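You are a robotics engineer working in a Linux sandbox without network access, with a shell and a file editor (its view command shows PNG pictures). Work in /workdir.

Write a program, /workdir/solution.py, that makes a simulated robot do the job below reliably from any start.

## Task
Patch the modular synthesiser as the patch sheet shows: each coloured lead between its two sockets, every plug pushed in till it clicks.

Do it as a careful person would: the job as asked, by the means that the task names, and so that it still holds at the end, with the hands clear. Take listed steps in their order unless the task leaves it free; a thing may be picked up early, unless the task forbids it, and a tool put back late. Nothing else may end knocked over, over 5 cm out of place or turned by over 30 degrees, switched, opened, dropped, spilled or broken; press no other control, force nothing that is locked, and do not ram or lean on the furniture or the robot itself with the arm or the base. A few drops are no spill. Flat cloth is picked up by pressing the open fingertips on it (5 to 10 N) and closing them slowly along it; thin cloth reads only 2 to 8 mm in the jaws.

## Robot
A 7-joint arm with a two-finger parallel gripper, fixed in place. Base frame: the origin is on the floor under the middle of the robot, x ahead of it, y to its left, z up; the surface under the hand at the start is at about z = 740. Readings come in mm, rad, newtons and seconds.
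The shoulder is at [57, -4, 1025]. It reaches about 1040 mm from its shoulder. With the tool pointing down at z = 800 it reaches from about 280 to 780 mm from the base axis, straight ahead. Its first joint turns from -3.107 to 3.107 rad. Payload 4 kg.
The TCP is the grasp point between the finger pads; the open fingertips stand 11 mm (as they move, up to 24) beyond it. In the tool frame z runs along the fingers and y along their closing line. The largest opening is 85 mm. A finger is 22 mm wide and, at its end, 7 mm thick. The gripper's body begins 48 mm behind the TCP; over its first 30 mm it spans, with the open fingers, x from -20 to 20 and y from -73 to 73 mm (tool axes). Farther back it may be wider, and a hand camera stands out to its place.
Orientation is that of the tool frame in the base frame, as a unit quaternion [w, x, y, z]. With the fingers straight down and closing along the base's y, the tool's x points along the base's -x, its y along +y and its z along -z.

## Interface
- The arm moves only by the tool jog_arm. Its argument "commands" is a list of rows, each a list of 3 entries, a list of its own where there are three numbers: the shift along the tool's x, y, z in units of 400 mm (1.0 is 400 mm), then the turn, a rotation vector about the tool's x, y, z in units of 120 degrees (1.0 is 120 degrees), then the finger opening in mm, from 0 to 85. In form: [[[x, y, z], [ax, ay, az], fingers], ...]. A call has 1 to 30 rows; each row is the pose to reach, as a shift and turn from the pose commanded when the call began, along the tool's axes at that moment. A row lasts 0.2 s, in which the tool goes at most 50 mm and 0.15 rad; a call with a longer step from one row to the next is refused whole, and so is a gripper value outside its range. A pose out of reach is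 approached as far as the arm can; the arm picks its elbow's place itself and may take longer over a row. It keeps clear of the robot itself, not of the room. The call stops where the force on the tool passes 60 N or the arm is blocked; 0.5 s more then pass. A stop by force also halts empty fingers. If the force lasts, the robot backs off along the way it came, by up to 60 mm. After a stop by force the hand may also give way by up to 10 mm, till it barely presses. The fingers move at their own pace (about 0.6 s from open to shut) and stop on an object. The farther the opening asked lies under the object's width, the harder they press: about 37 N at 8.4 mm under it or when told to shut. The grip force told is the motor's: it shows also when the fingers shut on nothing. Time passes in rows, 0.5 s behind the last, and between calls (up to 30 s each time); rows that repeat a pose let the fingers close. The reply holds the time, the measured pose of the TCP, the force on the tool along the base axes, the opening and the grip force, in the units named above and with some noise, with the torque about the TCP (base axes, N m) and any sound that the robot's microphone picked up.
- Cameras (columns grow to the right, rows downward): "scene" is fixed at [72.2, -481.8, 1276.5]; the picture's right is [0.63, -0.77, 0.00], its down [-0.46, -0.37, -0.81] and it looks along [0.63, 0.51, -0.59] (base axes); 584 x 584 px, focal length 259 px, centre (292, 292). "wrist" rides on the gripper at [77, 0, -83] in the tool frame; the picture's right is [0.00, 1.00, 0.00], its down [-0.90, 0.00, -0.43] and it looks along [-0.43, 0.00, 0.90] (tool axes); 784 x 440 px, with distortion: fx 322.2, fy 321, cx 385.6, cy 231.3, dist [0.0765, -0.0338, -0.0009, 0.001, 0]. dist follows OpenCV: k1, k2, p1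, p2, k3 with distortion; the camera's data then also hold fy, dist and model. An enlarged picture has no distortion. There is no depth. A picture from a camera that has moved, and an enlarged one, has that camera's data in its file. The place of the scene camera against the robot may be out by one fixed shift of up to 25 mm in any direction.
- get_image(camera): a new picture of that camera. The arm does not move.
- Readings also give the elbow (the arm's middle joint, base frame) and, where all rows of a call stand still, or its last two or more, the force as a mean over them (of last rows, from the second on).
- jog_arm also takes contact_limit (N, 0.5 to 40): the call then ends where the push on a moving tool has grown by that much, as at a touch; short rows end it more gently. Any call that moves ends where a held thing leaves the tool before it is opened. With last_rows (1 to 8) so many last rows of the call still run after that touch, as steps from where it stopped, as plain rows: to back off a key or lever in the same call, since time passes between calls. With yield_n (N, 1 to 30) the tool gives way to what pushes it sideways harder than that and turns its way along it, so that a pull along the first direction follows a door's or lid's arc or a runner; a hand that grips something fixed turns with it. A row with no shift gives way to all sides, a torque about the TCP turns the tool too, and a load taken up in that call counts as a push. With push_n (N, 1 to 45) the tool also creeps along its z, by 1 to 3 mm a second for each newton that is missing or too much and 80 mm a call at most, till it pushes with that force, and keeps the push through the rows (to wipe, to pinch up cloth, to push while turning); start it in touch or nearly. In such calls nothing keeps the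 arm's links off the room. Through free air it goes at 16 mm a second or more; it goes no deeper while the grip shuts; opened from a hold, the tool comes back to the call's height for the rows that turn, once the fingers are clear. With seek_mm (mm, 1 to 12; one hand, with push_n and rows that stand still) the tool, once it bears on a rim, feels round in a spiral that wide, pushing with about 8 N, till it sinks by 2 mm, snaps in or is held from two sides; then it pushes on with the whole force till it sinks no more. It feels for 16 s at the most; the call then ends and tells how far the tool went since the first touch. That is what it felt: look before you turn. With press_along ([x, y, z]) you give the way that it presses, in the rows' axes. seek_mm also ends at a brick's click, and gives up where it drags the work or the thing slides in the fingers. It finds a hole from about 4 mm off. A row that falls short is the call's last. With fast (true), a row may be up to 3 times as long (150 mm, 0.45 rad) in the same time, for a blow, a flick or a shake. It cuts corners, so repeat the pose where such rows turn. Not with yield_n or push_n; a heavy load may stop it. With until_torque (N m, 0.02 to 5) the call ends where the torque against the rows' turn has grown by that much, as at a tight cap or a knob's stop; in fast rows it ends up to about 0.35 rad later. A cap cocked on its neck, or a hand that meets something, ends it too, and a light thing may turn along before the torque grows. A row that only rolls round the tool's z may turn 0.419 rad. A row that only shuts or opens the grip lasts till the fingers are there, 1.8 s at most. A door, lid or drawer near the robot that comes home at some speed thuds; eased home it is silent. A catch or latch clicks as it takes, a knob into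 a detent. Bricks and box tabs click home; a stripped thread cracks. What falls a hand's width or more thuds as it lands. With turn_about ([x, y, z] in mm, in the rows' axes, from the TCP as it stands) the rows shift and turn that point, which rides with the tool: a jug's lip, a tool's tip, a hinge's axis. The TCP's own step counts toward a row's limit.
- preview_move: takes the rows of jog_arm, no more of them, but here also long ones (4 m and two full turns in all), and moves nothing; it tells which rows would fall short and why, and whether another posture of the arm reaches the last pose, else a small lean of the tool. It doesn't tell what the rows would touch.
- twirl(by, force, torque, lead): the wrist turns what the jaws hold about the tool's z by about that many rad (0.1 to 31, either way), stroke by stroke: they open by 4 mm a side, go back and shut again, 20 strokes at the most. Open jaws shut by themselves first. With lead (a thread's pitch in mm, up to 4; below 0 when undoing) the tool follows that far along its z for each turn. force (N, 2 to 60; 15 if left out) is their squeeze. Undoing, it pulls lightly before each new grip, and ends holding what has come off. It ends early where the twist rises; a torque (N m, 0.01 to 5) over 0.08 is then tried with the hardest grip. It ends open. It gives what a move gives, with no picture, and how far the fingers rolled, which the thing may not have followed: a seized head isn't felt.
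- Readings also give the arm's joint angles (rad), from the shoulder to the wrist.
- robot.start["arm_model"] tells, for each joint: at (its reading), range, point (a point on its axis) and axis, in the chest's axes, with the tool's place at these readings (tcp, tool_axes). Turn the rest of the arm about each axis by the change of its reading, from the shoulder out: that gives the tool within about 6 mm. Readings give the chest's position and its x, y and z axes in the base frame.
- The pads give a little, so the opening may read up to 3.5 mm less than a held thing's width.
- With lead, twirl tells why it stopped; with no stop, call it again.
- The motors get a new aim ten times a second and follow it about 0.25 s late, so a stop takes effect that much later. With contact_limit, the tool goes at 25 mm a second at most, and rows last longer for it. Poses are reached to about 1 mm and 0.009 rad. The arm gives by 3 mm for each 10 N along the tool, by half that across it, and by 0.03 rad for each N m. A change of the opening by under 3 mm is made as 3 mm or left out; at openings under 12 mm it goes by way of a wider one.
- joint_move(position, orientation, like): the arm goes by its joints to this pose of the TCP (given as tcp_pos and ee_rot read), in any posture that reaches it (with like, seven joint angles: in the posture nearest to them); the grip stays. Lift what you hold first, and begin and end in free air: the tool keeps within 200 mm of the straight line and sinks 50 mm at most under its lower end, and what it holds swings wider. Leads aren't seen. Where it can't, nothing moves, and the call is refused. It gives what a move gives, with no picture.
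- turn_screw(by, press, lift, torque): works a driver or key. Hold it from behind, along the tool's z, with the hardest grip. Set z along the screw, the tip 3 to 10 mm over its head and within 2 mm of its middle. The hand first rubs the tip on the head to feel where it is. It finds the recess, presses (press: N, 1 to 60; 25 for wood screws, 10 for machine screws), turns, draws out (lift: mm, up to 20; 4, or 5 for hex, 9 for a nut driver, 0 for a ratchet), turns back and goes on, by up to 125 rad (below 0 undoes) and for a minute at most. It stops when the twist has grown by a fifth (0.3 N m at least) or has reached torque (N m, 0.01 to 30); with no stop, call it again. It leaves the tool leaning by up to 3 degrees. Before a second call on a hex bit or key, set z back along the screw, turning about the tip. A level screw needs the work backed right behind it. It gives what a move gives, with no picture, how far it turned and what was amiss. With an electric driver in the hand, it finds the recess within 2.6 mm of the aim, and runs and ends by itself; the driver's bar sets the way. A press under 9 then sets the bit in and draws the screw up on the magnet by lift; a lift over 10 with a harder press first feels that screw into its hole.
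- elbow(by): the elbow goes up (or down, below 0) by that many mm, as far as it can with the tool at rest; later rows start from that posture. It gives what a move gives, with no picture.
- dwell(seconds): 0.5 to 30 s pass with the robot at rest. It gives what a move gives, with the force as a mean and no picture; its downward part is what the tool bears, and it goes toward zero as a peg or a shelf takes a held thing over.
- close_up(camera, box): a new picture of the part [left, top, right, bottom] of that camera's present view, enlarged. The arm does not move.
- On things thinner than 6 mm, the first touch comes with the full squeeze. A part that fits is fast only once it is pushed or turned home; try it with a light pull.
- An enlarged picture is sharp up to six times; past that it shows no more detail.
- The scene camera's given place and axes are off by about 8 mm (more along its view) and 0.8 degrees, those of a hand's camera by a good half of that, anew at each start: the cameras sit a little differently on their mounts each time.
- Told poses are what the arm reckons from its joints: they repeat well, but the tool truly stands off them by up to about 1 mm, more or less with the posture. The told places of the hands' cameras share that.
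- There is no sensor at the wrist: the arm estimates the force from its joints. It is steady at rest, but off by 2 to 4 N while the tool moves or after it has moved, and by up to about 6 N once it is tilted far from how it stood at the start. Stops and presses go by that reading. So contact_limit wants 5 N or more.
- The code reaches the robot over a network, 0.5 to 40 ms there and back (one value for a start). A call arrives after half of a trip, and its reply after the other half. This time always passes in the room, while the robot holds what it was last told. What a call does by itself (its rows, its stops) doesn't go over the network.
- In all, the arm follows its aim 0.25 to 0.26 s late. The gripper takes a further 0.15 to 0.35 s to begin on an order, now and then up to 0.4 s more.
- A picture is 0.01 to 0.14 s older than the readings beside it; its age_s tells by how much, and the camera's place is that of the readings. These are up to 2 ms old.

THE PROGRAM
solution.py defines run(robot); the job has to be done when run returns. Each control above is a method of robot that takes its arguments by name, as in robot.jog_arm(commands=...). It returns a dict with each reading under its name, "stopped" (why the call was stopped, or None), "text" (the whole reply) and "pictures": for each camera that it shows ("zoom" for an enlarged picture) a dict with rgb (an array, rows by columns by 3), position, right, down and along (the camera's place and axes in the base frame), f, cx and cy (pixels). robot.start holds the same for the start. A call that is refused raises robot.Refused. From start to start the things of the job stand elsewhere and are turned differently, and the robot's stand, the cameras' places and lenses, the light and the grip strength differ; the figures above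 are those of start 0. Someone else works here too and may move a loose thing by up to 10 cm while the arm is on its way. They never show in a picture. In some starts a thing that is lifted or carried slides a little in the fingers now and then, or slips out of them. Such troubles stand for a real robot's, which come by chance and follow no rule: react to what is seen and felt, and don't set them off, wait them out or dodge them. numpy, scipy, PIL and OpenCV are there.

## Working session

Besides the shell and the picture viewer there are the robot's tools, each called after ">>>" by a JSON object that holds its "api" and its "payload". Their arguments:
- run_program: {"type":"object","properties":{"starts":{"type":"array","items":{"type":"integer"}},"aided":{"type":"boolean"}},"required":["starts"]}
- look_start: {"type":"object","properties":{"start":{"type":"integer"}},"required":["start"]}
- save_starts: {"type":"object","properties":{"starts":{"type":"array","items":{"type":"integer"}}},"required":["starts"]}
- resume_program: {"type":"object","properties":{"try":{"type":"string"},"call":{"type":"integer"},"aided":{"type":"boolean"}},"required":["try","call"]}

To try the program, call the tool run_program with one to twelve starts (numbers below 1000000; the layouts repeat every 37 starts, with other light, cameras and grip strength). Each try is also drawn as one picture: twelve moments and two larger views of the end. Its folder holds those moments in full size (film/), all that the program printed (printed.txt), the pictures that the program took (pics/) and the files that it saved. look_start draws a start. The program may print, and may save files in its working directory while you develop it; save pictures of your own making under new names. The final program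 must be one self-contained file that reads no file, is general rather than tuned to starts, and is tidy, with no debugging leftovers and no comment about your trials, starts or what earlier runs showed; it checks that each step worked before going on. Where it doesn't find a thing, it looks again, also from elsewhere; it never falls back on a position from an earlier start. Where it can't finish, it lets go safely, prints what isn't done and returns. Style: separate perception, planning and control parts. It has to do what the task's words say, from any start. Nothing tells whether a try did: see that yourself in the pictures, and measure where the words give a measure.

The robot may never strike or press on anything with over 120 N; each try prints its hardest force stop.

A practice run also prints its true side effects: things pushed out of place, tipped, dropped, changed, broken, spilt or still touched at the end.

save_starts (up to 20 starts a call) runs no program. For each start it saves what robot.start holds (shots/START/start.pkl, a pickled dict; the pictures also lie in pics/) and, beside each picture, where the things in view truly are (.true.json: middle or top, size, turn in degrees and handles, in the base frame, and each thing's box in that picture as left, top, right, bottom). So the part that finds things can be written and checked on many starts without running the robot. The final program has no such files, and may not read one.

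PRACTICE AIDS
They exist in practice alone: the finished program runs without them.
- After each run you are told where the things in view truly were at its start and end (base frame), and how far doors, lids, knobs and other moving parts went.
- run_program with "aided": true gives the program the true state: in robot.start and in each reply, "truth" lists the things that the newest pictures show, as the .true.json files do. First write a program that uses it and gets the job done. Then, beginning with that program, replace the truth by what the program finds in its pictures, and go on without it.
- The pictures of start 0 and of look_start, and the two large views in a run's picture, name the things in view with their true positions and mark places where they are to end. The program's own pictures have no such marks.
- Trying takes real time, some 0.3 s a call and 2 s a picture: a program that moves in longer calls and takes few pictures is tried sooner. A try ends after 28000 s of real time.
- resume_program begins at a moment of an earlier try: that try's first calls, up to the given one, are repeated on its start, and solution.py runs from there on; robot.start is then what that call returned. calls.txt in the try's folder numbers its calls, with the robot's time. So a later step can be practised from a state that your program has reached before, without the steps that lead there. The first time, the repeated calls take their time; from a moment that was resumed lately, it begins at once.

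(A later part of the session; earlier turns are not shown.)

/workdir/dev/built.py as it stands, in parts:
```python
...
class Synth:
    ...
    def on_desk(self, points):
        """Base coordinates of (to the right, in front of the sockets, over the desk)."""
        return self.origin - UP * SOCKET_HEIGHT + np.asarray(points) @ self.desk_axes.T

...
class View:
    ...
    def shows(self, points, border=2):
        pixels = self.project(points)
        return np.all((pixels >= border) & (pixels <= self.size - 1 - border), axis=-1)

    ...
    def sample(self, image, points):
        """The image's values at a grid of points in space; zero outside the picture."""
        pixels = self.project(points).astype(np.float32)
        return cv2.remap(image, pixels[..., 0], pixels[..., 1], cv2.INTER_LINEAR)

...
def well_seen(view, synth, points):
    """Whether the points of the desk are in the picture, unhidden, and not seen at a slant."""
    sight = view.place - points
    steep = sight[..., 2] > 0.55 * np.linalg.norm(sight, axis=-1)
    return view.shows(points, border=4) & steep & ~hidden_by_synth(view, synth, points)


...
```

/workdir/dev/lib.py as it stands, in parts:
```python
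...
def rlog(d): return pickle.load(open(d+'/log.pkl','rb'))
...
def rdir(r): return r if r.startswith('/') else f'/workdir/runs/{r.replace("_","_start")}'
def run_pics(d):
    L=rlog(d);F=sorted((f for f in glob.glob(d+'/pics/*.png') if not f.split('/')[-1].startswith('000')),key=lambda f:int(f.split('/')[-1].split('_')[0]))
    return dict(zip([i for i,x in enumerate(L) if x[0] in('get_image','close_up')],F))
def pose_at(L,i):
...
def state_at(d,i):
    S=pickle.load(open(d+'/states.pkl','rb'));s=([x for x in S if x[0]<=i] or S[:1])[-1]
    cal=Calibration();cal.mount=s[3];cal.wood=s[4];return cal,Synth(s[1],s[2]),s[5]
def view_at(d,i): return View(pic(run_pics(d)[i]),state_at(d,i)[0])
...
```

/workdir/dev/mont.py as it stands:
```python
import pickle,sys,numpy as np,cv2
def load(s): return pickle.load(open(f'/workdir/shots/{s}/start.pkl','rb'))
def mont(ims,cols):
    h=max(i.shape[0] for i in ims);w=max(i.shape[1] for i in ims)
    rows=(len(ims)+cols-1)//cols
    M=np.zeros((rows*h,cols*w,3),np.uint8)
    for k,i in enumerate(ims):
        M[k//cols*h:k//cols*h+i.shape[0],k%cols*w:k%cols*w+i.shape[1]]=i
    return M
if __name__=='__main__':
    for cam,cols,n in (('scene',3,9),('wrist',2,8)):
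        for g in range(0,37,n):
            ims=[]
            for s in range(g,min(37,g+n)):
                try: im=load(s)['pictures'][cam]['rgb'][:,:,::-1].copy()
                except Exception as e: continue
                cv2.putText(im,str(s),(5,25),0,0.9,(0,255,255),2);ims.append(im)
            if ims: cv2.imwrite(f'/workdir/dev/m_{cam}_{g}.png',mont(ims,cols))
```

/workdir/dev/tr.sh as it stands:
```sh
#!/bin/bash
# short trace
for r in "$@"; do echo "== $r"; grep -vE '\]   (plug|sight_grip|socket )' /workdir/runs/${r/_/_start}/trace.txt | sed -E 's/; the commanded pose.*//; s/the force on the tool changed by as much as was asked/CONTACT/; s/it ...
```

>>> {"api": "run_program", "payload": {"starts": [77,78,80,82,83,84,85,86,89,90,91,92], "aided": true}}

```text
start 77: the program ran to its end; ended at 2322 s after 866 calls; force stops 0; side effects: none; picture: runs/019_start77/film.png
truly, at the start (base frame, mm): red synthesiser lead middle [680.0, 204.0, 743.0]; red synthesiser plug middle [560.0, 191.0, 747.0], turned -73.0 degrees; red synthesiser plug middle [574.0, 148.0, 747.0], turned -73.0 degrees; yellow synthesiser lead middle [240.0, 710.0, 743.0]; yellow synthesiser plug middle [108.0, 685.0, 747.0], turned -69.0 degrees; yellow synthesiser plug middle [124.0, 642.0, 747.0], turned -69.0 degrees; blue synthesiser lead middle [410.0, 376.0, 743.0]; blue synthesiser plug middle [407.0, 255.0, 747.0], turned 10.0 degrees; blue synthesiser plug middle [452.0, 263.0, 747.0], turned 10.0 degrees; green synthesiser lead middle [322.0, 526.0, 743.0]; green synthesiser plug middle [217.0, 467.0, 747.0], turned -50.0 degrees; green synthesiser plug middle [246.0, 432.0, 747.0], turned -50.0 degrees; purple synthesiser lead middle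 [844.0, 129.0, 743.0]; purple synthesiser plug middle [723.0, 122.0, 747.0], turned -76.0 degrees; purple synthesiser plug middle [734.0, 78.0, 747.0], turned -76.0 degrees
truly, at the end (base frame, mm): red synthesiser lead middle [679.0, 205.0, 743.0]; red synthesiser plug middle [559.0, 190.0, 748.0], turned -70.0 degrees; red synthesiser plug middle [574.0, 148.0, 748.0], turned -73.0 degrees; yellow synthesiser lead middle [468.0, 256.0, 751.0]; yellow synthesiser plug middle [661.0, 184.0, 748.0], turned 72.0 degrees; yellow synthesiser plug middle [448.0, 367.0, 748.0], turned 141.0 degrees; blue synthesiser lead middle [388.0, 436.0, 800.0]; blue synthesiser plug middle [486.0, 487.0, 800.0], turned 106.0 degrees; blue synthesiser plug middle [434.0, 537.0, 800.0], turned 141.0 degrees; green synthesiser lead middle [334.0, 560.0, 744.0]; green synthesiser plug middle [188.0, 507.0, 748.0], turned -102.0 degrees; green synthesiser plug middle [406.0, 484.0, 748.0], turned 3.0 degrees; purple synthesiser lead middle [516.0, 310.0, 812.0]; purple synthesiser plug middle [615.0, 362.0, 800.0], turned 107.0 degrees; purple synthesiser plug middle [563.0, 412.0, 800.0], turned 141.0 degrees; modular synthesiser middle [545.0, 523.0, 804.0], turned -44.0 degrees
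[866|2322] Stopped, as too many steps failed. Not done: red in socket 1, red in socket 5, yellow in socket 2, yellow in socket 8, green in socket 7, green in socket 10. | setbacks 12 | real 2519

start 78: the program ran to its end; ended at 1000 s after 379 calls; force stops 0; side effects: none; picture: runs/019_start78/film.png
truly, at the start (base frame, mm): red synthesiser lead middle [655.0, 174.0, 743.0]; red synthesiser plug middle [544.0, 131.0, 747.0], turned -59.0 degrees; red synthesiser plug middle [567.0, 92.0, 747.0], turned -59.0 degrees; yellow synthesiser lead middle [214.0, 797.0, 743.0]; blue synthesiser lead middle [395.0, 297.0, 743.0]; blue synthesiser plug middle [437.0, 184.0, 747.0], turned 31.0 degrees; blue synthesiser plug middle [476.0, 208.0, 747.0], turned 31.0 degrees; green synthesiser lead middle [193.0, 642.0, 743.0]; purple synthesiser lead middle [776.0, 181.0, 744.0]; purple synthesiser plug middle [749.0, 71.0, 748.0], turned -3.0 degrees; purple synthesiser plug middle [697.0, 97.0, 747.0], turned -50.0 degrees
truly, at the end (base frame, mm): red synthesiser lead middle [304.0, 454.0, 826.0]; red synthesiser plug middle [430.0, 476.0, 800.0], turned 107.0 degrees; red synthesiser plug middle [329.0, 578.0, 800.0], turned 142.0 degrees; yellow synthesiser lead middle [362.0, 409.0, 827.0]; yellow synthesiser plug middle [354.0, 553.0, 800.0], turned 105.0 degrees; yellow synthesiser plug middle [507.0, 400.0, 800.0], turned 134.0 degrees; blue synthesiser lead middle [343.0, 411.0, 828.0]; blue synthesiser plug middle [456.0, 451.0, 800.0], turned 108.0 degrees; blue synthesiser plug middle [405.0, 502.0, 800.0], turned 142.0 degrees; green synthesiser lead middle [456.0, 301.0, 825.0]; green synthesiser plug middle [557.0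, 349.0, 800.0], turned 107.0 degrees; green synthesiser plug middle [481.0, 425.0, 800.0], turned 133.0 degrees; purple synthesiser lead middle [473.0, 291.0, 829.0]; purple synthesiser plug middle [532.0, 374.0, 800.0], turned 136.0 degrees; purple synthesiser plug middle [583.0, 323.0, 800.0], turned -161.0 degrees; modular synthesiser middle [516.0, 485.0, 804.0], turned -45.0 degrees
[379|1000] Patched: red 1 to 5, yellow 2 to 8, blue 4 to 6, green 7 to 10, purple 9 to 11 | setbacks 0 | real 1330

start 80: the program ran to its end; ended at 879 s after 325 calls; force stops 0; side effects: none; picture: runs/019_start80/film.png
truly, at the start (base frame, mm): red synthesiser lead middle [530.0, 212.0, 743.0]; red synthesiser plug middle [424.0, 156.0, 747.0], turned -51.0 degrees; red synthesiser plug middle [453.0, 120.0, 747.0], turned -51.0 degrees; yellow synthesiser lead middle [93.0, 733.0, 743.0]; yellow synthesiser plug middle [-43.0, 733.0, 747.0], turned -83.0 degrees; yellow synthesiser plug middle [-33.0, 688.0, 747.0], turned -75.0 degrees; blue synthesiser lead middle [179.0, 393.0, 743.0]; blue synthesiser plug middle [254.0, 299.0, 747.0], turned 50.0 degrees; blue synthesiser plug middle [284.0, 334.0, 747.0], turned 50.0 degrees; green synthesiser lead middle [139.0, 660.0, 743.0]; green synthesiser plug middle [34.0, 600.0, 747.0], turned -52.0 degrees; green synthesiser plug middle [64.0, 565.0, 747.0], turned -48.0 degrees; purple synthesiser lead middle [641.0, 274.0, 743.0]; purple synthesiser plug middle [602.0, 160.0, 747.0], turned -8.0 degrees; purple synthesiser plug middle [647.0, 153.0, 747.0], turned -8.0 degrees; modular synthesiser middle [345.0, 464.0, 804.0], turned -42.0 degrees
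truly, at the end (base frame, mm): red synthesiser lead middle [139.0, 418.0, 830.0]; red synthesiser plug middle [260.0, 450.0, 800.0], turned 144.0 degrees; red synthesiser plug middle [153.0, 546.0, 800.0], turned 164.0 degrees; yellow synthesiser lead middle [193.0, 374.0, 826.0]; yellow synthesiser plug middle [180.0, 522.0, 800.0], turned 111.0 degrees; yellow synthesiser plug middle [341.0, 378.0, 800.0], turned 139.0 degrees; blue synthesiser lead middle [178.0, 379.0, 827.0]; blue synthesiser plug middle [287.0, 426.0, 800.0], turned 112.0 degrees; blue synthesiser plug middle [233.0, 474.0, 800.0], turned 138.0 degrees; green synthesiser lead middle [290.0, 289.0, 824.0]; green synthesiser plug middle [314.0, 402.0, 800.0], turned 144.0 degrees; green synthesiser plug middle [394.0, 330.0, 800.0], turned -158.0 degrees; purple synthesiser lead middle [319.0, 252.0, 831.0]; purple synthesiser plug middle [421.0, 306.0, 801.0], turned 108.0 degrees; purple synthesiser plug middle [368.0, 354.0, 800.0], turned 133.0 degrees; modular synthesiser middle [345.0, 464.0, 804.0], turned -42.0 degrees
[325|879] Patched: red 1 to 5, yellow 2 to 8, blue 4 to 6, green 7 to 10, purple 9 to 11 | setbacks 0 | real 1206

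start 82: the program ran to its end; ended at 1002 s after 359 calls; force stops 0; side effects: none; picture: runs/019_start82/film.png
truly, at the start (base frame, mm): red synthesiser lead middle [608.0, 211.0, 743.0]; red synthesiser plug middle [527.0, 123.0, 747.0], turned -32.0 degrees; red synthesiser plug middle [566.0, 99.0, 747.0], turned -32.0 degrees; yellow synthesiser lead middle [134.0, 783.0, 743.0]; yellow synthesiser plug middle [97.0, 653.0, 747.0], turned -26.0 degrees; blue synthesiser lead middle [257.0, 383.0, 743.0]; blue synthesiser plug middle [277.0, 264.0, 747.0], turned 21.0 degrees; blue synthesiser plug middle [320.0, 280.0, 747.0], turned 20.0 degrees; green synthesiser lead middle [238.0, 662.0, 743.0]; green synthesiser plug middle [134.0, 602.0, 747.0], turned -49.0 degrees; green synthesiser plug middle [164.0, 567.0, 747.0], turned -49.0 degrees; purple synthesiser lead middle [733.0, 81.0, 743.0]; purple synthesiser plug middle [613.0, 65.0, 747.0], turned -72.0 degrees; purple synthesiser plug middle [628.0, 21.0, 747.0], turned -72.0 degrees
truly, at the end (base frame, mm): red synthesiser lead middle [279.0, 493.0, 825.0]; red synthesiser plug middle [404.0, 488.0, 800.0], turned 125.0 degrees; red synthesiser plug middle [331.0, 612.0, 800.0], turned 151.0 degrees; yellow synthesiser lead middle [328.0, 442.0, 827.0]; yellow synthesiser plug middle [459.0, 395.0, 800.0], turned 127.0 degrees; yellow synthesiser plug middle [349.0, 581.0, 800.0], turned -165.0 degrees; blue synthesiser lead middle [308.0, 436.0, 819.0]; blue synthesiser plug middle [422.0, 457.0, 800.0], turned 90.0 degrees; blue synthesiser plug middle [386.0, 519.0, 800.0], turned 113.0 degrees; green synthesiser lead middle [373.0, 326.0, 829.0]; green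 synthesiser plug middle [495.0, 332.0, 800.0], turned 91.0 degrees; green synthesiser plug middle [440.0, 425.0, 801.0], turned 120.0 degrees; purple synthesiser lead middle [400.0, 278.0, 830.0]; purple synthesiser plug middle [513.0, 301.0, 800.0], turned 92.0 degrees; purple synthesiser plug middle [477.0, 363.0, 800.0], turned 121.0 degrees; modular synthesiser middle [489.0, 475.0, 804.0], turned -60.0 degrees
[359|1002] Patched: red 1 to 5, yellow 2 to 8, blue 4 to 6, green 7 to 10, purple 9 to 11 | setbacks 0 | real 1410

start 83: the program ran to its end; ended at 1022 s after 362 calls; force stops 0; side effects: none; picture: runs/019_start83/film.png
truly, at the start (base frame, mm): red synthesiser lead middle [710.0, 308.0, 743.0]; red synthesiser plug middle [625.0, 223.0, 747.0], turned -34.0 degrees; red synthesiser plug middle [663.0, 197.0, 747.0], turned -34.0 degrees; yellow synthesiser lead middle [192.0, 702.0, 743.0]; yellow synthesiser plug middle [67.0, 651.0, 747.0], turned -59.0 degrees; yellow synthesiser plug middle [91.0, 612.0, 747.0], turned -58.0 degrees; blue synthesiser lead middle [344.0, 334.0, 743.0]; blue synthesiser plug middle [401.0, 228.0, 747.0], turned 39.0 degrees; blue synthesiser plug middle [437.0, 257.0, 747.0], turned 39.0 degrees; green synthesiser lead middle [290.0, 691.0, 743.0]; green synthesiser plug middle [197.0, 614.0, 747.0], turned -40.0 degrees; green synthesiser plug middle [233.0, 585.0, 747.0], turned -38.0 degrees; purple synthesiser lead middle [763.0, 198.0, 743.0]; purple synthesiser plug middle [720.0, 85.0, 747.0], turned -10.0 degrees; purple synthesiser plug middle [765.0, 77.0, 747.0], turned -10.0 degrees
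truly, at the end (base frame, mm): red synthesiser lead middle [269.0, 426.0, 851.0]; red synthesiser plug middle [287.0, 543.0, 800.0], turned 61.0 degrees; red synthesiser plug middle [385.0, 437.0, 800.0], turned 129.0 degrees; yellow synthesiser lead middle [300.0, 381.0, 850.0]; yellow synthesiser plug middle [311.0, 516.0, 800.0], turned 133.0 degrees; yellow synthesiser plug middle [458.0, 358.0, 800.0], turned 161.0 degrees; blue synthesiser lead middle [297.0, 390.0, 848.0]; blue synthesiser plug middle [409.0, 411.0, 800.0], turned 137.0 degrees; blue synthesiser plug middle [360.0, 464.0, 800.0], turned 163.0 degrees; green synthesiser lead middle [400.0, 275.0, 825.0]; green synthesiser plug middle [434.0, 384.0, 800.0], turned 135.0 degrees; green synthesiser plug middle [507.0, 305.0, 800.0], turned -167.0 degrees; purple synthesiser lead middle [431.0, 235.0, 825.0]; purple synthesiser plug middle [483.0, 332.0, 800.0], turned 135.0 degrees; purple synthesiser plug middle [531.0, 279.0, 800.0], turned -169.0 degrees; modular synthesiser middle [471.0, 443.0, 804.0], turned -47.0 degrees
[362|1022] Patched: red 1 to 5, yellow 2 to 8, blue 4 to 6, green 7 to 10, purple 9 to 11 | setbacks 0 | real 1363

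start 84: the program ran to its end; ended at 942 s after 329 calls; force stops 0; side effects: none; picture: runs/019_start84/film.png
truly, at the start (base frame, mm): red synthesiser lead middle [277.0, -619.0, 743.0]; yellow synthesiser lead middle [722.0, -82.0, 743.0]; yellow synthesiser plug middle [641.0, 26.0, 747.0], turned -133.0 degrees; yellow synthesiser plug middle [610.0, -7.0, 747.0], turned -133.0 degrees; blue synthesiser lead middle [288.0, -279.0, 743.0]; blue synthesiser plug middle [192.0, -353.0, 747.0], turned -41.0 degrees; blue synthesiser plug middle [227.0, -384.0, 747.0], turned -41.0 degrees; green synthesiser lead middle [576.0, -151.0, 743.0]; green synthesiser plug middle [463.0, -109.0, 747.0], turned -99.0 degrees; green synthesiser plug middle [456.0, -155.0, 747.0], turned -99.0 degrees; modular synthesiser middle [464.0, -395.0, 804.0], turned -132.0 degrees
truly, at the end (base frame, mm): red synthesiser lead middle [418.0, -189.0, 823.0]; red synthesiser plug middle [451.0, -310.0, 800.0], turned 56.0 degrees; red synthesiser plug middle [547.0, -203.0, 800.0], turned 77.0 degrees; yellow synthesiser lead middle [382.0, -248.0, 831.0]; yellow synthesiser plug middle [523.0, -230.0, 800.0], turned 56.0 degrees; yellow synthesiser plug middle [379.0, -390.0, 801.0], turned 78.0 degrees; blue synthesiser lead middle [374.0, -234.0, 815.0]; blue synthesiser plug middle [427.0, -336.0, 800.0], turned 16.0 degrees; blue synthesiser plug middle [475.0, -283.0, 800.0], turned 43.0 degrees; green synthesiser lead middle [288.0, -328.0, 831.0]; green synthesiser plug middle [330.0, -443.0, 800.0], turned 22.0 degrees; green synthesiser plug middle [403.0, -363.0, 800.0], turned 50.0 degrees; purple synthesiser lead middle [250.0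, -370.0, 831.0]; purple synthesiser plug middle [306.0, -470.0, 800.0], turned 21.0 degrees; purple synthesiser plug middle [354.0, -417.0, 800.0], turned 47.0 degrees; modular synthesiser middle [464.0, -395.0, 804.0], turned -132.0 degrees
[329|942] Patched: red 1 to 5, yellow 2 to 8, blue 4 to 6, green 7 to 10, purple 9 to 11 | setbacks 0 | real 1290

start 85: the program ran to its end; ended at 875 s after 328 calls; force stops 0; side effects: none; picture: runs/019_start85/film.png
truly, at the start (base frame, mm): red synthesiser lead middle [591.0, 175.0, 744.0]; red synthesiser plug middle [461.0, 162.0, 747.0], turned -78.0 degrees; red synthesiser plug middle [494.0, 129.0, 747.0], turned -80.0 degrees; yellow synthesiser lead middle [53.0, 719.0, 743.0]; yellow synthesiser plug middle [-80.0, 695.0, 747.0], turned -70.0 degrees; yellow synthesiser plug middle [-64.0, 652.0, 747.0], turned -70.0 degrees; blue synthesiser lead middle [141.0, 420.0, 743.0]; blue synthesiser plug middle [162.0, 301.0, 747.0], turned 21.0 degrees; blue synthesiser plug middle [205.0, 318.0, 747.0], turned 21.0 degrees; green synthesiser lead middle [154.0, 604.0, 743.0]; green synthesiser plug middle [121.0, 520.0, 747.0], turned -43.0 degrees; green synthesiser plug middle [154.0, 489.0, 747.0], turned -43.0 degrees; purple synthesiser lead middle [597.0, 115.0, 744.0]; purple synthesiser plug middle [501.0, 57.0, 747.0], turned -45.0 degrees; purple synthesiser plug middle [521.0, 12.0, 747.0], turned -43.0 degrees
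truly, at the end (base frame, mm): red synthesiser lead middle [163.0, 502.0, 828.0]; red synthesiser plug middle [290.0, 513.0, 800.0], turned 122.0 degrees; red synthesiser plug middle [199.0, 625.0, 800.0], turned 142.0 degrees; yellow synthesiser lead middle [210.0, 450.0, 818.0]; yellow synthesiser plug middle [222.0, 597.0, 800.0], turned 118.0 degrees; yellow synthesiser plug middle [358.0, 429.0, 800.0], turned 129.0 degrees; blue synthesiser lead middle [197.0, 457.0, 823.0]; blue synthesiser plug middle [313.0, 485.0, 800.0], turned 104.0 degrees; blue synthesiser plug middle [267.0, 541.0, 800.0], turned 132.0 degrees; green synthesiser lead middle [331.0, 364.0, 797.0]; green synthesiser plug middle [335.0, 457.0, 800.0], turned 126.0 degrees; green synthesiser plug middle [403.0, 373.0, 800.0], turned 140.0 degrees; purple synthesiser lead middle [316.0, 307.0, 831.0]; purple synthesiser plug middle [426.0, 346.0, 800.0], turned 101.0 degrees; purple synthesiser plug middle [381.0, 401.0, 800.0], turned 126.0 degrees; modular synthesiser middle [376.0, 513.0, 804.0], turned -51.0 degrees
[328|875] Patched: red 1 to 5, yellow 2 to 8, blue 4 to 6, green 7 to 10, purple 9 to 11 | setbacks 0 | real 1256

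start 86: the program ran to its end; ended at 1287 s after 463 calls; force stops 0; side effects: none; picture: runs/019_start86/film.png
truly, at the start (base frame, mm): red synthesiser lead middle [617.0, 317.0, 743.0]; red synthesiser plug middle [496.0, 293.0, 747.0], turned -57.0 degrees; red synthesiser plug middle [521.0, 255.0, 747.0], turned -57.0 degrees; yellow synthesiser lead middle [204.0, 795.0, 743.0]; yellow synthesiser plug middle [89.0, 725.0, 747.0], turned -49.0 degrees; yellow synthesiser plug middle [119.0, 690.0, 747.0], turned -49.0 degrees; blue synthesiser lead middle [324.0, 407.0, 743.0]; blue synthesiser plug middle [417.0, 329.0, 747.0], turned 61.0 degrees; blue synthesiser plug middle [439.0, 370.0, 747.0], turned 61.0 degrees; green synthesiser lead middle [314.0, 787.0, 743.0]; green synthesiser plug middle [208.0, 729.0, 747.0], turned -50.0 degrees; green synthesiser plug middle [238.0, 694.0, 747.0], turned -50.0 degrees; purple synthesiser lead middle [702.0, 188.0, 743.0]; purple synthesiser plug middle [587.0, 152.0, 747.0], turned -62.0 degrees; purple synthesiser plug middle [609.0, 111.0, 747.0], turned -62.0 degrees
truly, at the end (base frame, mm): red synthesiser lead middle [294.0, 493.0, 821.0]; red synthesiser plug middle [419.0, 531.0, 800.0], turned 150.0 degrees; red synthesiser plug middle [303.0, 616.0, 800.0], turned 160.0 degrees; yellow synthesiser lead middle [370.0, 460.0, 824.0]; yellow synthesiser plug middle [506.0, 467.0, 800.0], turned 78.0 degrees; yellow synthesiser plug middle [332.0, 594.0, 800.0], turned 152.0 degrees; blue synthesiser lead middle [357.0, 441.0, 819.0]; blue synthesiser plug middle [448.0, 509.0, 800.0], turned 142.0 degrees; blue synthesiser plug middle [390.0, 552.0, 800.0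], turned 171.0 degrees; green synthesiser lead middle [456.0, 369.0, 826.0]; green synthesiser plug middle [563.0, 423.0, 801.0], turned 115.0 degrees; green synthesiser plug middle [477.0, 488.0, 800.0], turned 145.0 degrees; purple synthesiser lead middle [499.0, 336.0, 827.0]; purple synthesiser plug middle [593.0, 403.0, 800.0], turned 115.0 degrees; purple synthesiser plug middle [535.0, 445.0, 800.0], turned 145.0 degrees; modular synthesiser middle [502.0, 553.0, 804.0], turned -36.0 degrees
[461|1287] Patched: red 1 to 5, yellow 2 to 8, blue 4 to 6, green 7 to 10, purple 9 to 11 | setbacks 1 | real 1623

start 89: the program ran to its end; ended at 2162 s after 854 calls; force stops 0; side effects: none; picture: runs/019_start89/film.png
truly, at the start (base frame, mm): red synthesiser lead middle [664.0, 218.0, 746.0]; red synthesiser plug middle [548.0, 177.0, 747.0], turned -60.0 degrees; red synthesiser plug middle [581.0, 134.0, 747.0], turned -55.0 degrees; yellow synthesiser lead middle [84.0, 689.0, 743.0]; blue synthesiser lead middle [170.0, 346.0, 743.0]; blue synthesiser plug middle [285.0, 312.0, 747.0], turned 84.0 degrees; blue synthesiser plug middle [290.0, 357.0, 747.0], turned 84.0 degrees; green synthesiser lead middle [218.0, 524.0, 743.0]; green synthesiser plug middle [101.0, 494.0, 747.0], turned -65.0 degrees; green synthesiser plug middle [121.0, 453.0, 747.0], turned -65.0 degrees; purple synthesiser lead middle [657.0, 191.0, 744.0]; purple synthesiser plug middle [612.0, 80.0, 747.0], turned -12.0 degrees; purple synthesiser plug middle [651.0, 72.0, 747.0], turned -10.0 degrees; modular synthesiser middle [427.0, 433.0, 804.0], turned -47.0 degrees
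truly, at the end (base frame, mm): red synthesiser lead middle [242.0, 436.0, 805.0]; red synthesiser plug middle [259.0, 557.0, 800.0], turned 5.0 degrees; red synthesiser plug middle [349.0, 446.0, 800.0], turned 120.0 degrees; yellow synthesiser lead middle [270.0, 396.0, 811.0]; yellow synthesiser plug middle [281.0, 530.0, 800.0], turned 135.0 degrees; yellow synthesiser plug middle [417.0, 362.0, 800.0], turned 156.0 degrees; blue synthesiser lead middle [269.0, 402.0, 783.0]; blue synthesiser plug middle [372.0, 418.0, 800.0], turned 101.0 degrees; blue synthesiser plug middle [327.0, 474.0, 800.0], turned 121.0 degrees; green synthesiser lead middle [209.0, 532.0, 744.0]; green synthesiser plug middle [80.0, 571.0, 747.0], turned -166.0 degrees; green synthesiser plug middle [246.0, 440.0, 748.0], turned -15.0 degrees; purple synthesiser lead middle [379.0, 240.0, 828.0]; purple synthesiser plug middle [440.0, 334.0, 800.0], turned -22.0 degrees; purple synthesiser plug middle [486.0, 278.0, 800.0], turned -112.0 degrees; modular synthesiser middle [435.0, 446.0, 804.0], turned -51.0 degrees
[848|2162] Stopped, as too many steps failed. Not done: green in socket 7, green in socket 10. | setbacks 18 | real 2415

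start 90: the program ran to its end; ended at 837 s after 327 calls; force stops 0; side effects: none; picture: runs/019_start90/film.png
truly, at the start (base frame, mm): red synthesiser lead middle [480.0, 253.0, 743.0]; red synthesiser plug middle [363.0, 224.0, 747.0], turned -65.0 degrees; red synthesiser plug middle [383.0, 182.0, 747.0], turned -65.0 degrees; yellow synthesiser lead middle [79.0, 766.0, 743.0]; yellow synthesiser plug middle [-46.0, 716.0, 747.0], turned -59.0 degrees; yellow synthesiser plug middle [-23.0, 677.0, 747.0], turned -59.0 degrees; blue synthesiser lead middle [227.0, 367.0, 743.0]; blue synthesiser plug middle [317.0, 286.0, 747.0], turned 59.0 degrees; blue synthesiser plug middle [341.0, 325.0, 747.0], turned 59.0 degrees; green synthesiser lead middle [179.0, 595.0, 743.0]; green synthesiser plug middle [58.0, 589.0, 747.0], turned -76.0 degrees; green synthesiser plug middle [70.0, 544.0, 747.0], turned -76.0 degrees; purple synthesiser lead middle [611.0, 303.0, 743.0]; purple synthesiser plug middle [564.0, 192.0, 747.0], turned -12.0 degrees; purple synthesiser plug middle [609.0, 182.0, 747.0], turned -12.0 degrees; modular synthesiser middle [371.0, 528.0, 804.0], turned -55.0 degrees
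truly, at the end (base frame, mm): red synthesiser lead middle [159.0, 531.0, 829.0]; red synthesiser plug middle [285.0, 534.0, 800.0], turned 123.0 degrees; red synthesiser plug middle [203.0, 652.0, 800.0], turned 148.0 degrees; yellow synthesiser lead middle [205.0, 475.0, 832.0]; yellow synthesiser plug middle [224.0, 623.0, 800.0], turned 98.0 degrees; yellow synthesiser plug middle [347.0, 446.0, 800.0], turned 124.0 degrees; blue synthesiser lead middle [189.0, 484.0, 824.0]; blue synthesiser plug middle [306.0, 505.0, 800.0], turned 96.0 degrees; blue synthesiser plug middle [265.0, 564.0, 800.0], turned 125.0 degrees; green synthesiser lead middle [267.0, 372.0, 823.0]; green synthesiser plug middle [388.0, 386.0, 800.0], turned 97.0 degrees; green synthesiser plug middle [326.0, 475.0, 800.0], turned 122.0 degrees; purple synthesiser lead middle [296.0, 326.0, 832.0]; purple synthesiser plug middle [408.0, 357.0, 800.0], turned 100.0 degrees; purple synthesiser plug middle [367.0, 416.0, 800.0], turned 124.0 degrees; modular synthesiser middle [371.0, 528.0, 804.0], turned -55.0 degrees
[324|837] Patched: red 1 to 5, yellow 2 to 8, blue 4 to 6, green 7 to 10, purple 9 to 11 | setbacks 0 | real 1238

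start 91: the program ran to its end; ended at 941 s after 362 calls; force stops 0; side effects: none; picture: runs/019_start91/film.png
truly, at the start (base frame, mm): red synthesiser lead middle [595.0, -190.0, 743.0]; red synthesiser plug middle [475.0, -200.0, 747.0], turned -74.0 degrees; red synthesiser plug middle [488.0, -244.0, 747.0], turned -74.0 degrees; yellow synthesiser lead middle [603.0, 496.0, 743.0]; yellow synthesiser plug middle [468.0, 493.0, 747.0], turned -79.0 degrees; yellow synthesiser plug middle [477.0, 448.0, 747.0], turned -79.0 degrees; blue synthesiser lead middle [473.0, 120.0, 743.0]; blue synthesiser plug middle [422.0, 10.0, 747.0], turned -14.0 degrees; blue synthesiser plug middle [466.0, -1.0, 747.0], turned -14.0 degrees; green synthesiser lead middle [697.0, 413.0, 743.0]; green synthesiser plug middle [577.0, 413.0, 747.0], turned -79.0 degrees; green synthesiser plug middle [586.0, 368.0, 747.0], turned -79.0 degrees; purple synthesiser lead middle [705.0, -345.0, 743.0]; purple synthesiser plug middle [596.0, -294.0, 747.0], turned -104.0 degrees; purple synthesiser plug middle [584.0, -338.0, 747.0], turned -104.0 degrees
truly, at the end (base frame, mm): red synthesiser lead middle [485.0, 143.0, 826.0]; red synthesiser plug middle [606.0, 110.0, 800.0], turned 109.0 degrees; red synthesiser plug middle [562.0, 247.0, 800.0], turned 137.0 degrees; yellow synthesiser lead middle [518.0, 82.0, 834.0]; yellow synthesiser plug middle [573.0, 213.0, 800.0], turned 109.0 degrees; yellow synthesiser plug middle [640.0, 8.0, 800.0], turned 138.0 degrees; blue synthesiser lead middle [503.0, 73.0, 825.0]; blue synthesiser plug middle [618.0, 76.0, 800.0], turned 108.0 degrees; blue synthesiser plug middle [595.0, 144.0, 800.0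], turned 138.0 degrees; green synthesiser lead middle [542.0, -40.0, 825.0]; green synthesiser plug middle [662.0, -61.0, 800.0], turned 84.0 degrees; green synthesiser plug middle [629.0, 42.0, 800.0], turned 112.0 degrees; purple synthesiser lead middle [558.0, -94.0, 829.0]; purple synthesiser plug middle [673.0, -95.0, 800.0], turned 80.0 degrees; purple synthesiser plug middle [651.0, -27.0, 800.0], turned 109.0 degrees; modular synthesiser middle [687.0, 80.0, 804.0], turned -72.0 degrees
[362|941] Patched: red 1 to 5, yellow 2 to 8, blue 4 to 6, green 7 to 10, purple 9 to 11 | setbacks 0 | real 1274

start 92: the program ran to its end; ended at 1442 s after 486 calls; force stops 0; side effects: none; picture: runs/019_start92/film.png
truly, at the start (base frame, mm): red synthesiser lead middle [423.0, -238.0, 743.0]; red synthesiser plug middle [304.0, -229.0, 747.0], turned -83.0 degrees; red synthesiser plug middle [309.0, -274.0, 747.0], turned -83.0 degrees; yellow synthesiser lead middle [552.0, 409.0, 743.0]; yellow synthesiser plug middle [420.0, 381.0, 747.0], turned -68.0 degrees; yellow synthesiser plug middle [437.0, 338.0, 747.0], turned -68.0 degrees; blue synthesiser lead middle [306.0, -27.0, 743.0]; blue synthesiser plug middle [308.0, -148.0, 747.0], turned 12.0 degrees; blue synthesiser plug middle [353.0, -138.0, 747.0], turned 12.0 degrees; green synthesiser lead middle [442.0, 197.0, 743.0]; green synthesiser plug middle [350.0, 223.0, 747.0], turned -123.0 degrees; green synthesiser plug middle [324.0, 185.0, 747.0], turned -123.0 degrees; purple synthesiser lead middle [432.0, -430.0, 743.0]; purple synthesiser plug middle [311.0, -428.0, 747.0], turned -80.0 degrees; purple synthesiser plug middle [320.0, -473.0, 747.0], turned -80.0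 degrees; modular synthesiser middle [520.0, -55.0, 804.0], turned -98.0 degrees
truly, at the end (base frame, mm): red synthesiser lead middle [381.0, 59.0, 815.0]; red synthesiser plug middle [484.0, -9.0, 800.0], turned 82.0 degrees; red synthesiser plug middle [485.0, 135.0, 800.0], turned 114.0 degrees; yellow synthesiser lead middle [388.0, -8.0, 831.0]; yellow synthesiser plug middle [485.0, 99.0, 800.0], turned 97.0 degrees; yellow synthesiser plug middle [484.0, -117.0, 800.0], turned 118.0 degrees; blue synthesiser lead middle [376.0, -20.0, 829.0]; blue synthesiser plug middle [484.0, -45.0, 800.0], turned 64.0 degrees; blue synthesiser plug middle [485.0, 27.0, 800.0], turned 91.0 degrees; green synthesiser lead middle [387.0, -164.0, 812.0]; green synthesiser plug middle [484.0, -189.0, 800.0], turned 83.0 degrees; green synthesiser plug middle [484.0, -81.0, 800.0], turned 85.0 degrees; purple synthesiser lead middle [375.0, -185.0, 830.0]; purple synthesiser plug middle [484.0, -225.0, 800.0], turned 60.0 degrees; purple synthesiser plug middle [484.0, -153.0, 800.0], turned 87.0 degrees; modular synthesiser middle [551.0, -63.0, 804.0], turned -90.0 degrees
[486|1442] Patched: red 1 to 5, yellow 2 to 8, blue 4 to 6, green 7 to 10, purple 9 to 11 | setbacks 0 | real 1692
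```

```bash
cd /workdir/dev; ./tr.sh 019_77 | cut -c1-140 | head -75; grep survey ../runs/019_start77/trace.txt | grep -o 'g([^)]*) g([^)]*)' | uniq | head -12
```

```text
== 019_77
[20|51] unhook  green -1
[20|51] make green@[-242 128 7.] az165 tilt0.0 f0 -> [-417 120 7.] turn-47 
[37|92]  ~ CONTACT
[37|92] bring_back
[40|96] Setback: CONTACT
[50|122] unhook  green -1
[50|122] make green@[-314 132 7.] az142 tilt0.0 f0 -> [-414 113 7.] turn-25 
[67|160]  ~ CONTACT
[67|160] bring_back
[70|164] Setback: CONTACT
[84|199] unhook  green -1
[84|199] hop -1 [46.0, 20.0, 20.0]
[92|235]  ~ CONTACT
[92|235]   touch_case 890.5
[97|244]  ~ CONTACT
[97|244]   touch_case 890.2
[106|259] unhook  green -1
[106|259] make green@[-271 164 7.] az153 tilt0.0 f0 -> [-367 168 7.] turn-19 
[123|297]  ~ CONTACT
[123|297] bring_back
[126|302] Setback: CONTACT
[136|328] unhook  green -1
[136|328] hop -1 [20.0, 20.0]
[144|357]  ~ CONTACT
[144|357]   touch_case 890.3
[149|367]  ~ CONTACT
[149|367]   touch_case 890.4
[158|392] unhook  green -1
[158|392] hop -1 [20.0]
[166|419]   touch_case 890.3
[171|427]  ~ CONTACT
[171|427]   touch_case 890.3
[180|451] make blue@[103 182 7.] az-128 tilt27.0 f0 -> 4 park[160 100.] turn128 bend1 
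[211|545] make blue@[100 113 7.] az-66 tilt27.0 f0 -> 6 turn66 
[240|602] make green@[-245 177 7.] az162 tilt27.0 f0 -> 7 park[268 100.] turn-162 draw[-201 381.] bend-1 
[257|652]  ~ CONTACT
[257|652] bring_back
[260|656] Setback: CONTACT
[270|677] make green@[-244 183 7.] az135 tilt27.0 f0 -> 7 park[-232 100.] turn-135 draw[-98 324.] bend-1 
[283|704]  ~ CONTACT
[283|704] bring_back
[286|709] Setback: CONTACT
[296|729] make purple@[453 115 7.] az148 tilt0.0 f0 -> [436 173 7.] turn80 
[324|805] make purple@[440 175 7.] az-174 tilt0.0 f0 -> [397 216 7.] turn0 
[352|886] make purple@[397 216 7.] az175 tilt27.0 f0 -> 9 park[340 100.] turn-175 bend1 
[385|973] make purple@[307 102 7.] az-70 tilt27.0 f0 -> 11 turn70 
[415|1036] make green@[-83 54 7.] az-134 tilt14.0 f1 -> [-127 208 7.] turn0 
[428|1071]  ~ CONTACT
[428|1071]   lowered short by 9.8
[431|1075]  ~ CONTACT
[431|1075]   lowered short by 15.4
[434|1079]  ~ CONTACT
[434|1079]   lowered short by 9.2
[435|1080] Setback: the fingers did not get down beside the plug
[447|1117] make yellow@[-420 113 7.] az154 tilt0.0 f0 -> [-377 71 7.] turn-40 
[479|1201] make yellow@[-392 78 7.] az141 tilt0.0 f0 -> [-435 120 7.] turn-40 
[511|1283] make yellow@[-435 116 7.] az120 tilt27.0 f0 -> 8 park[-256 100.] turn-120 bend-1 
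[539|1353] Setback: the other yellow plug cannot be taken
[545|1362] unplug 8 0.7 
[555|1403]  ~ heard: pop
[555|1403]   draw_out True
[555|1403] lay_down  8 [-1.4  0 19.7] th27.0 None
[567|1433] make yellow@[-158 88 7.] az33 tilt27.0 f0 -> 8 park[364 100.] turn-33 bend1 
[603|1541] Setback: the other yellow plug cannot be taken
[609|1553] unplug 8 -0.4 
[619|1594]  ~ heard: pop
[619|1594]   draw_out True
[619|1594] lay_down  8 [-1.4  0 19.7] th27.0 None
[631|1624] make yellow@[ 54 132 7.] az17 tilt27.0 f0 -> 8 park[364 100.] turn-17 bend1 
[666|1736] Setback: the other yellow plug cannot be taken
[672|1748] unplug 8 -0.8 
[682|1790]  ~ heard: pop
[682|1790]   draw_out True
[682|1790] lay_down  8 [-1.4  0 19.7] th27.0 None
g(-242,128,165) g(-197,140,166)
g(-195,145,156) g(-314,132,142)
g(-318,137,140) g(-196,145,157)
g(-271,164,153) g(-153,148,-177)
g(-148,136,-179) g(-274,174,153)
g(-259,178,159) g(-130,135,-170)
g(-118,134,-164) g(-245,178,162)
g(-119,134,-164) g(-246,177,165)
g(-245,177,162) g(-118,134,-165)
g(-81,60,-135) g(-244,183,135)
g(-236,187,120) g(-84,54,-132)
g(-237,187,120) g(-83,54,-134)
```

```bash
cd /workdir/dev; ./tr.sh 019_89 | cut -c1-140 | head -48; grep survey ../runs/019_start89/trace.txt | grep -o 'g([^)]*) g([^)]*)' | uniq | head -12
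```

```text
== 019_89
[18|55] unhook  green -1
[18|55] make green@[-264 120 7.] az162 tilt0.0 f0 -> [-362 194 7.] turn-23 
[35|100]  ~ CONTACT
[35|100] bring_back
[38|105] Setback: CONTACT
[48|127] unhook  green -1
[48|127] hop -1 [46.0, 20.0, 20.0]
[56|157]  ~ CONTACT
[56|157]   touch_case 890.3
[61|165]  ~ CONTACT
[61|165]   touch_case 890.4
[70|185] unhook  green -1
[70|185] hop -1 [20.0, 20.0]
[74|197]   touch_case 890.4
[79|206]  ~ CONTACT
[79|206]   touch_case 890.5
[88|224] unhook  green -1
[88|224] hop -1 [20.0]
[92|236]   touch_case 890.3
[97|245]  ~ CONTACT
[97|245]   touch_case 890.4
[106|263] make blue@[-13 134 7.] az-42 tilt18.0 f0 -> 4 park[160 100.] turn42 bend1 
[137|358] make blue@[ 86 114 7.] az-66 tilt18.0 f0 -> 6 turn66 
[170|437] make green@[-264 221 7.] az161 tilt18.0 f0 -> 7 park[268 100.] turn-161 draw[-148 316.] bend-1 
[174|459] Setback: joint_move was refused: it found no way there; nothing moved
[184|486] make green@[-90 55 7.] az-132 tilt14.0 f1 -> [-190 102 7.] turn0 
[198|526]  ~ CONTACT
[198|526] bring_back
[201|530] Setback: CONTACT
[211|562] make red@[345 -2 7.] az-179 tilt18.0 f0 -> 5 park[-304 100.] turn179 bend1 
[239|642] make red@[-236 107 7.] az69 tilt22.0 f0 -> 1 turn-69 
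[269|700] make purple@[393 22 7.] az-118 tilt18.0 f0 -> 9 park[340 100.] turn118 draw[584 0.] bend-1 
[302|805] make purple@[266 104 7.] az-67 tilt18.0 f0 -> 11 turn67 
[331|861] make yellow@[-409 226 7.] az-177 tilt18.0 f0 -> 2 park[-472 100.] turn177 bend-1 
[369|969] make yellow@[-358 147 7.] az82 tilt18.0 f0 -> 8 turn-82 
[394|1035]   gaps {4: 0.9, 6: 0.7, 5: 2.3, 1: 2.0, 9: -0.1, 11: 1.8, 2: 4.3, 8: 0.0}
[400|1051] make green@[-262 220 7.] az157 tilt18.0 f0 -> 10 park[376 100.] turn-157 draw[-294 255.] bend-1 
[417|1090]  ~ CONTACT
[417|1090] bring_back
[420|1094] Setback: CONTACT
[430|1118] make green@[-260 221 7.] az149 tilt18.0 f0 -> 10 park[376 100.] turn-149 draw[-171 321.] bend-1 
[434|1147] Setback: joint_move was refused: it found no way there; nothing moved
[450|1190] make green@[-260 221 7.] az150 tilt18.0 f0 -> 7 park[268 100.] turn-150 draw[-292 262.] bend-1 
[467|1233]  ~ CONTACT
[467|1233] bring_back
[470|1237] Setback: CONTACT
[482|1265] make green@[-259 221 7.] az149 tilt0.0 f0 -> [-285 167 7.] turn0 
g(-264,120,162) g(-220,134,162)
g(-94,57,-140) g(-333,175,115)
g(-295,210,154) g(-93,58,-133)
g(-92,57,-133) g(-279,217,157)
g(-90,56,-133) g(-264,221,161)
g(-91,55,-133) g(-264,221,160)
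g(-91,55,-133) g(-264,221,161)
g(-90,55,-132) g(-264,221,160)
g(-264,220,160) g(-107,63,-140)
g(-263,220,159) g(-102,67,-144)
g(-263,220,159) g(-100,69,-146)
g(-263,220,159) g(-102,68,-144)
```

```bash
cd /workdir/dev; rm -f o.png; python - <<'E'
from lib import *
ims=[]
for r,calls in (('019_77',(20,50,84,106,136,158,180,270)),('019_89',(18,48,70,106))):
    d=rdir(r);L=rlog(d);P=run_pics(d)
    for c in calls:
        cal,sy,e=state_at(d,c)
        ks=[k for k in P if c-14<=k<=c and L[k][0]=='get_image']
        V=[view_at(d,k) for k in ks]
        R,F=np.meshgrid(np.arange(-480,0,1.),np.arange(-120,260,1.));pts=sy.on_desk(np.stack([R,F,0*R+3],-1))
        best=None;img=np.zeros(R.shape+(3,),np.uint8);near=np.full(R.shape,1e9)
        for v in V:
            ok=cv2.resize(well_seen(v,sy,pts[::4,::4]).astype(np.uint8),R.shape[::-1])>0;dist=np.where(ok,np.linalg.norm(pts-v.place,axis=-1),1e9)
            m=dist<near;img[m]=v.sample(v.rgb,pts)[m];near=np.minimum(near,dist)
        img=img[:,:,::-1].copy();cv2.rectangle(img,(480-230,0),(479,120+23),(255,255,255),1);cv2.circle(img,(480-190,118),8,(0,0,255),1)
        cv2.putText(img,f'{r}:{c}',(5,16),0,0.5,(0,255,255),1);ims.append(img)
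cv2.imwrite('o.png',mont(ims,4))
E
cat > top.py <<'E'
# top.py cols x0 x1 run:call,...  desk top views
from lib import *
ims=[];x0,x1=map(int,sys.argv[2:4])
for a in sys.argv[4:]:
    r,cs=a.split(':');d=rdir(r);L=rlog(d);P=run_pics(d)
    for c in map(int,cs.split(',')):
        cal,sy,e=state_at(d,c);ks=[k for k in P if k<=c and L[k][0]=='get_image'];j=max([i for i in range(c) if L[i][0]=='jog_arm' and i<ks[-1] and L[i][2]['width']<80],default=0)
        V=[view_at(d,k) for k in ks if k>j]
        R,F=np.meshgrid(np.arange(x0,x1,1.),np.arange(-120,280,1.));pts=sy.on_desk(np.stack([R,F,0*R+3],-1))
        img=np.zeros(R.shape+(3,),np.uint8);near=np.full(R.shape,1e9)
        for v in V:
            ok=cv2.resize(well_seen(v,sy,pts[::4,::4]).astype(np.uint8),R.shape[::-1])>0;dist=np.where(ok,np.linalg.norm(pts-v.place,axis=-1),np.where(v.shows(pts),1e6,1e9))
            m=dist<near;img[m]=v.sample(v.rgb,pts)[m];near=np.minimum(near,dist)
        img=img[:,:,::-1].copy();cv2.rectangle(img,(-x0-230,-5),(-x0+230,143),(255,255,255),1)
        for s in (1,-1): cv2.circle(img,(-x0+s*190,118),8,(0,0,255),1)
        cv2.putText(img,f'{r}:{c}',(5,16),0,0.5,(0,255,255),1);ims.append(img)
cv2.imwrite('o.png',mont(ims,int(sys.argv[1])))
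E
```

```text
(no output)
```

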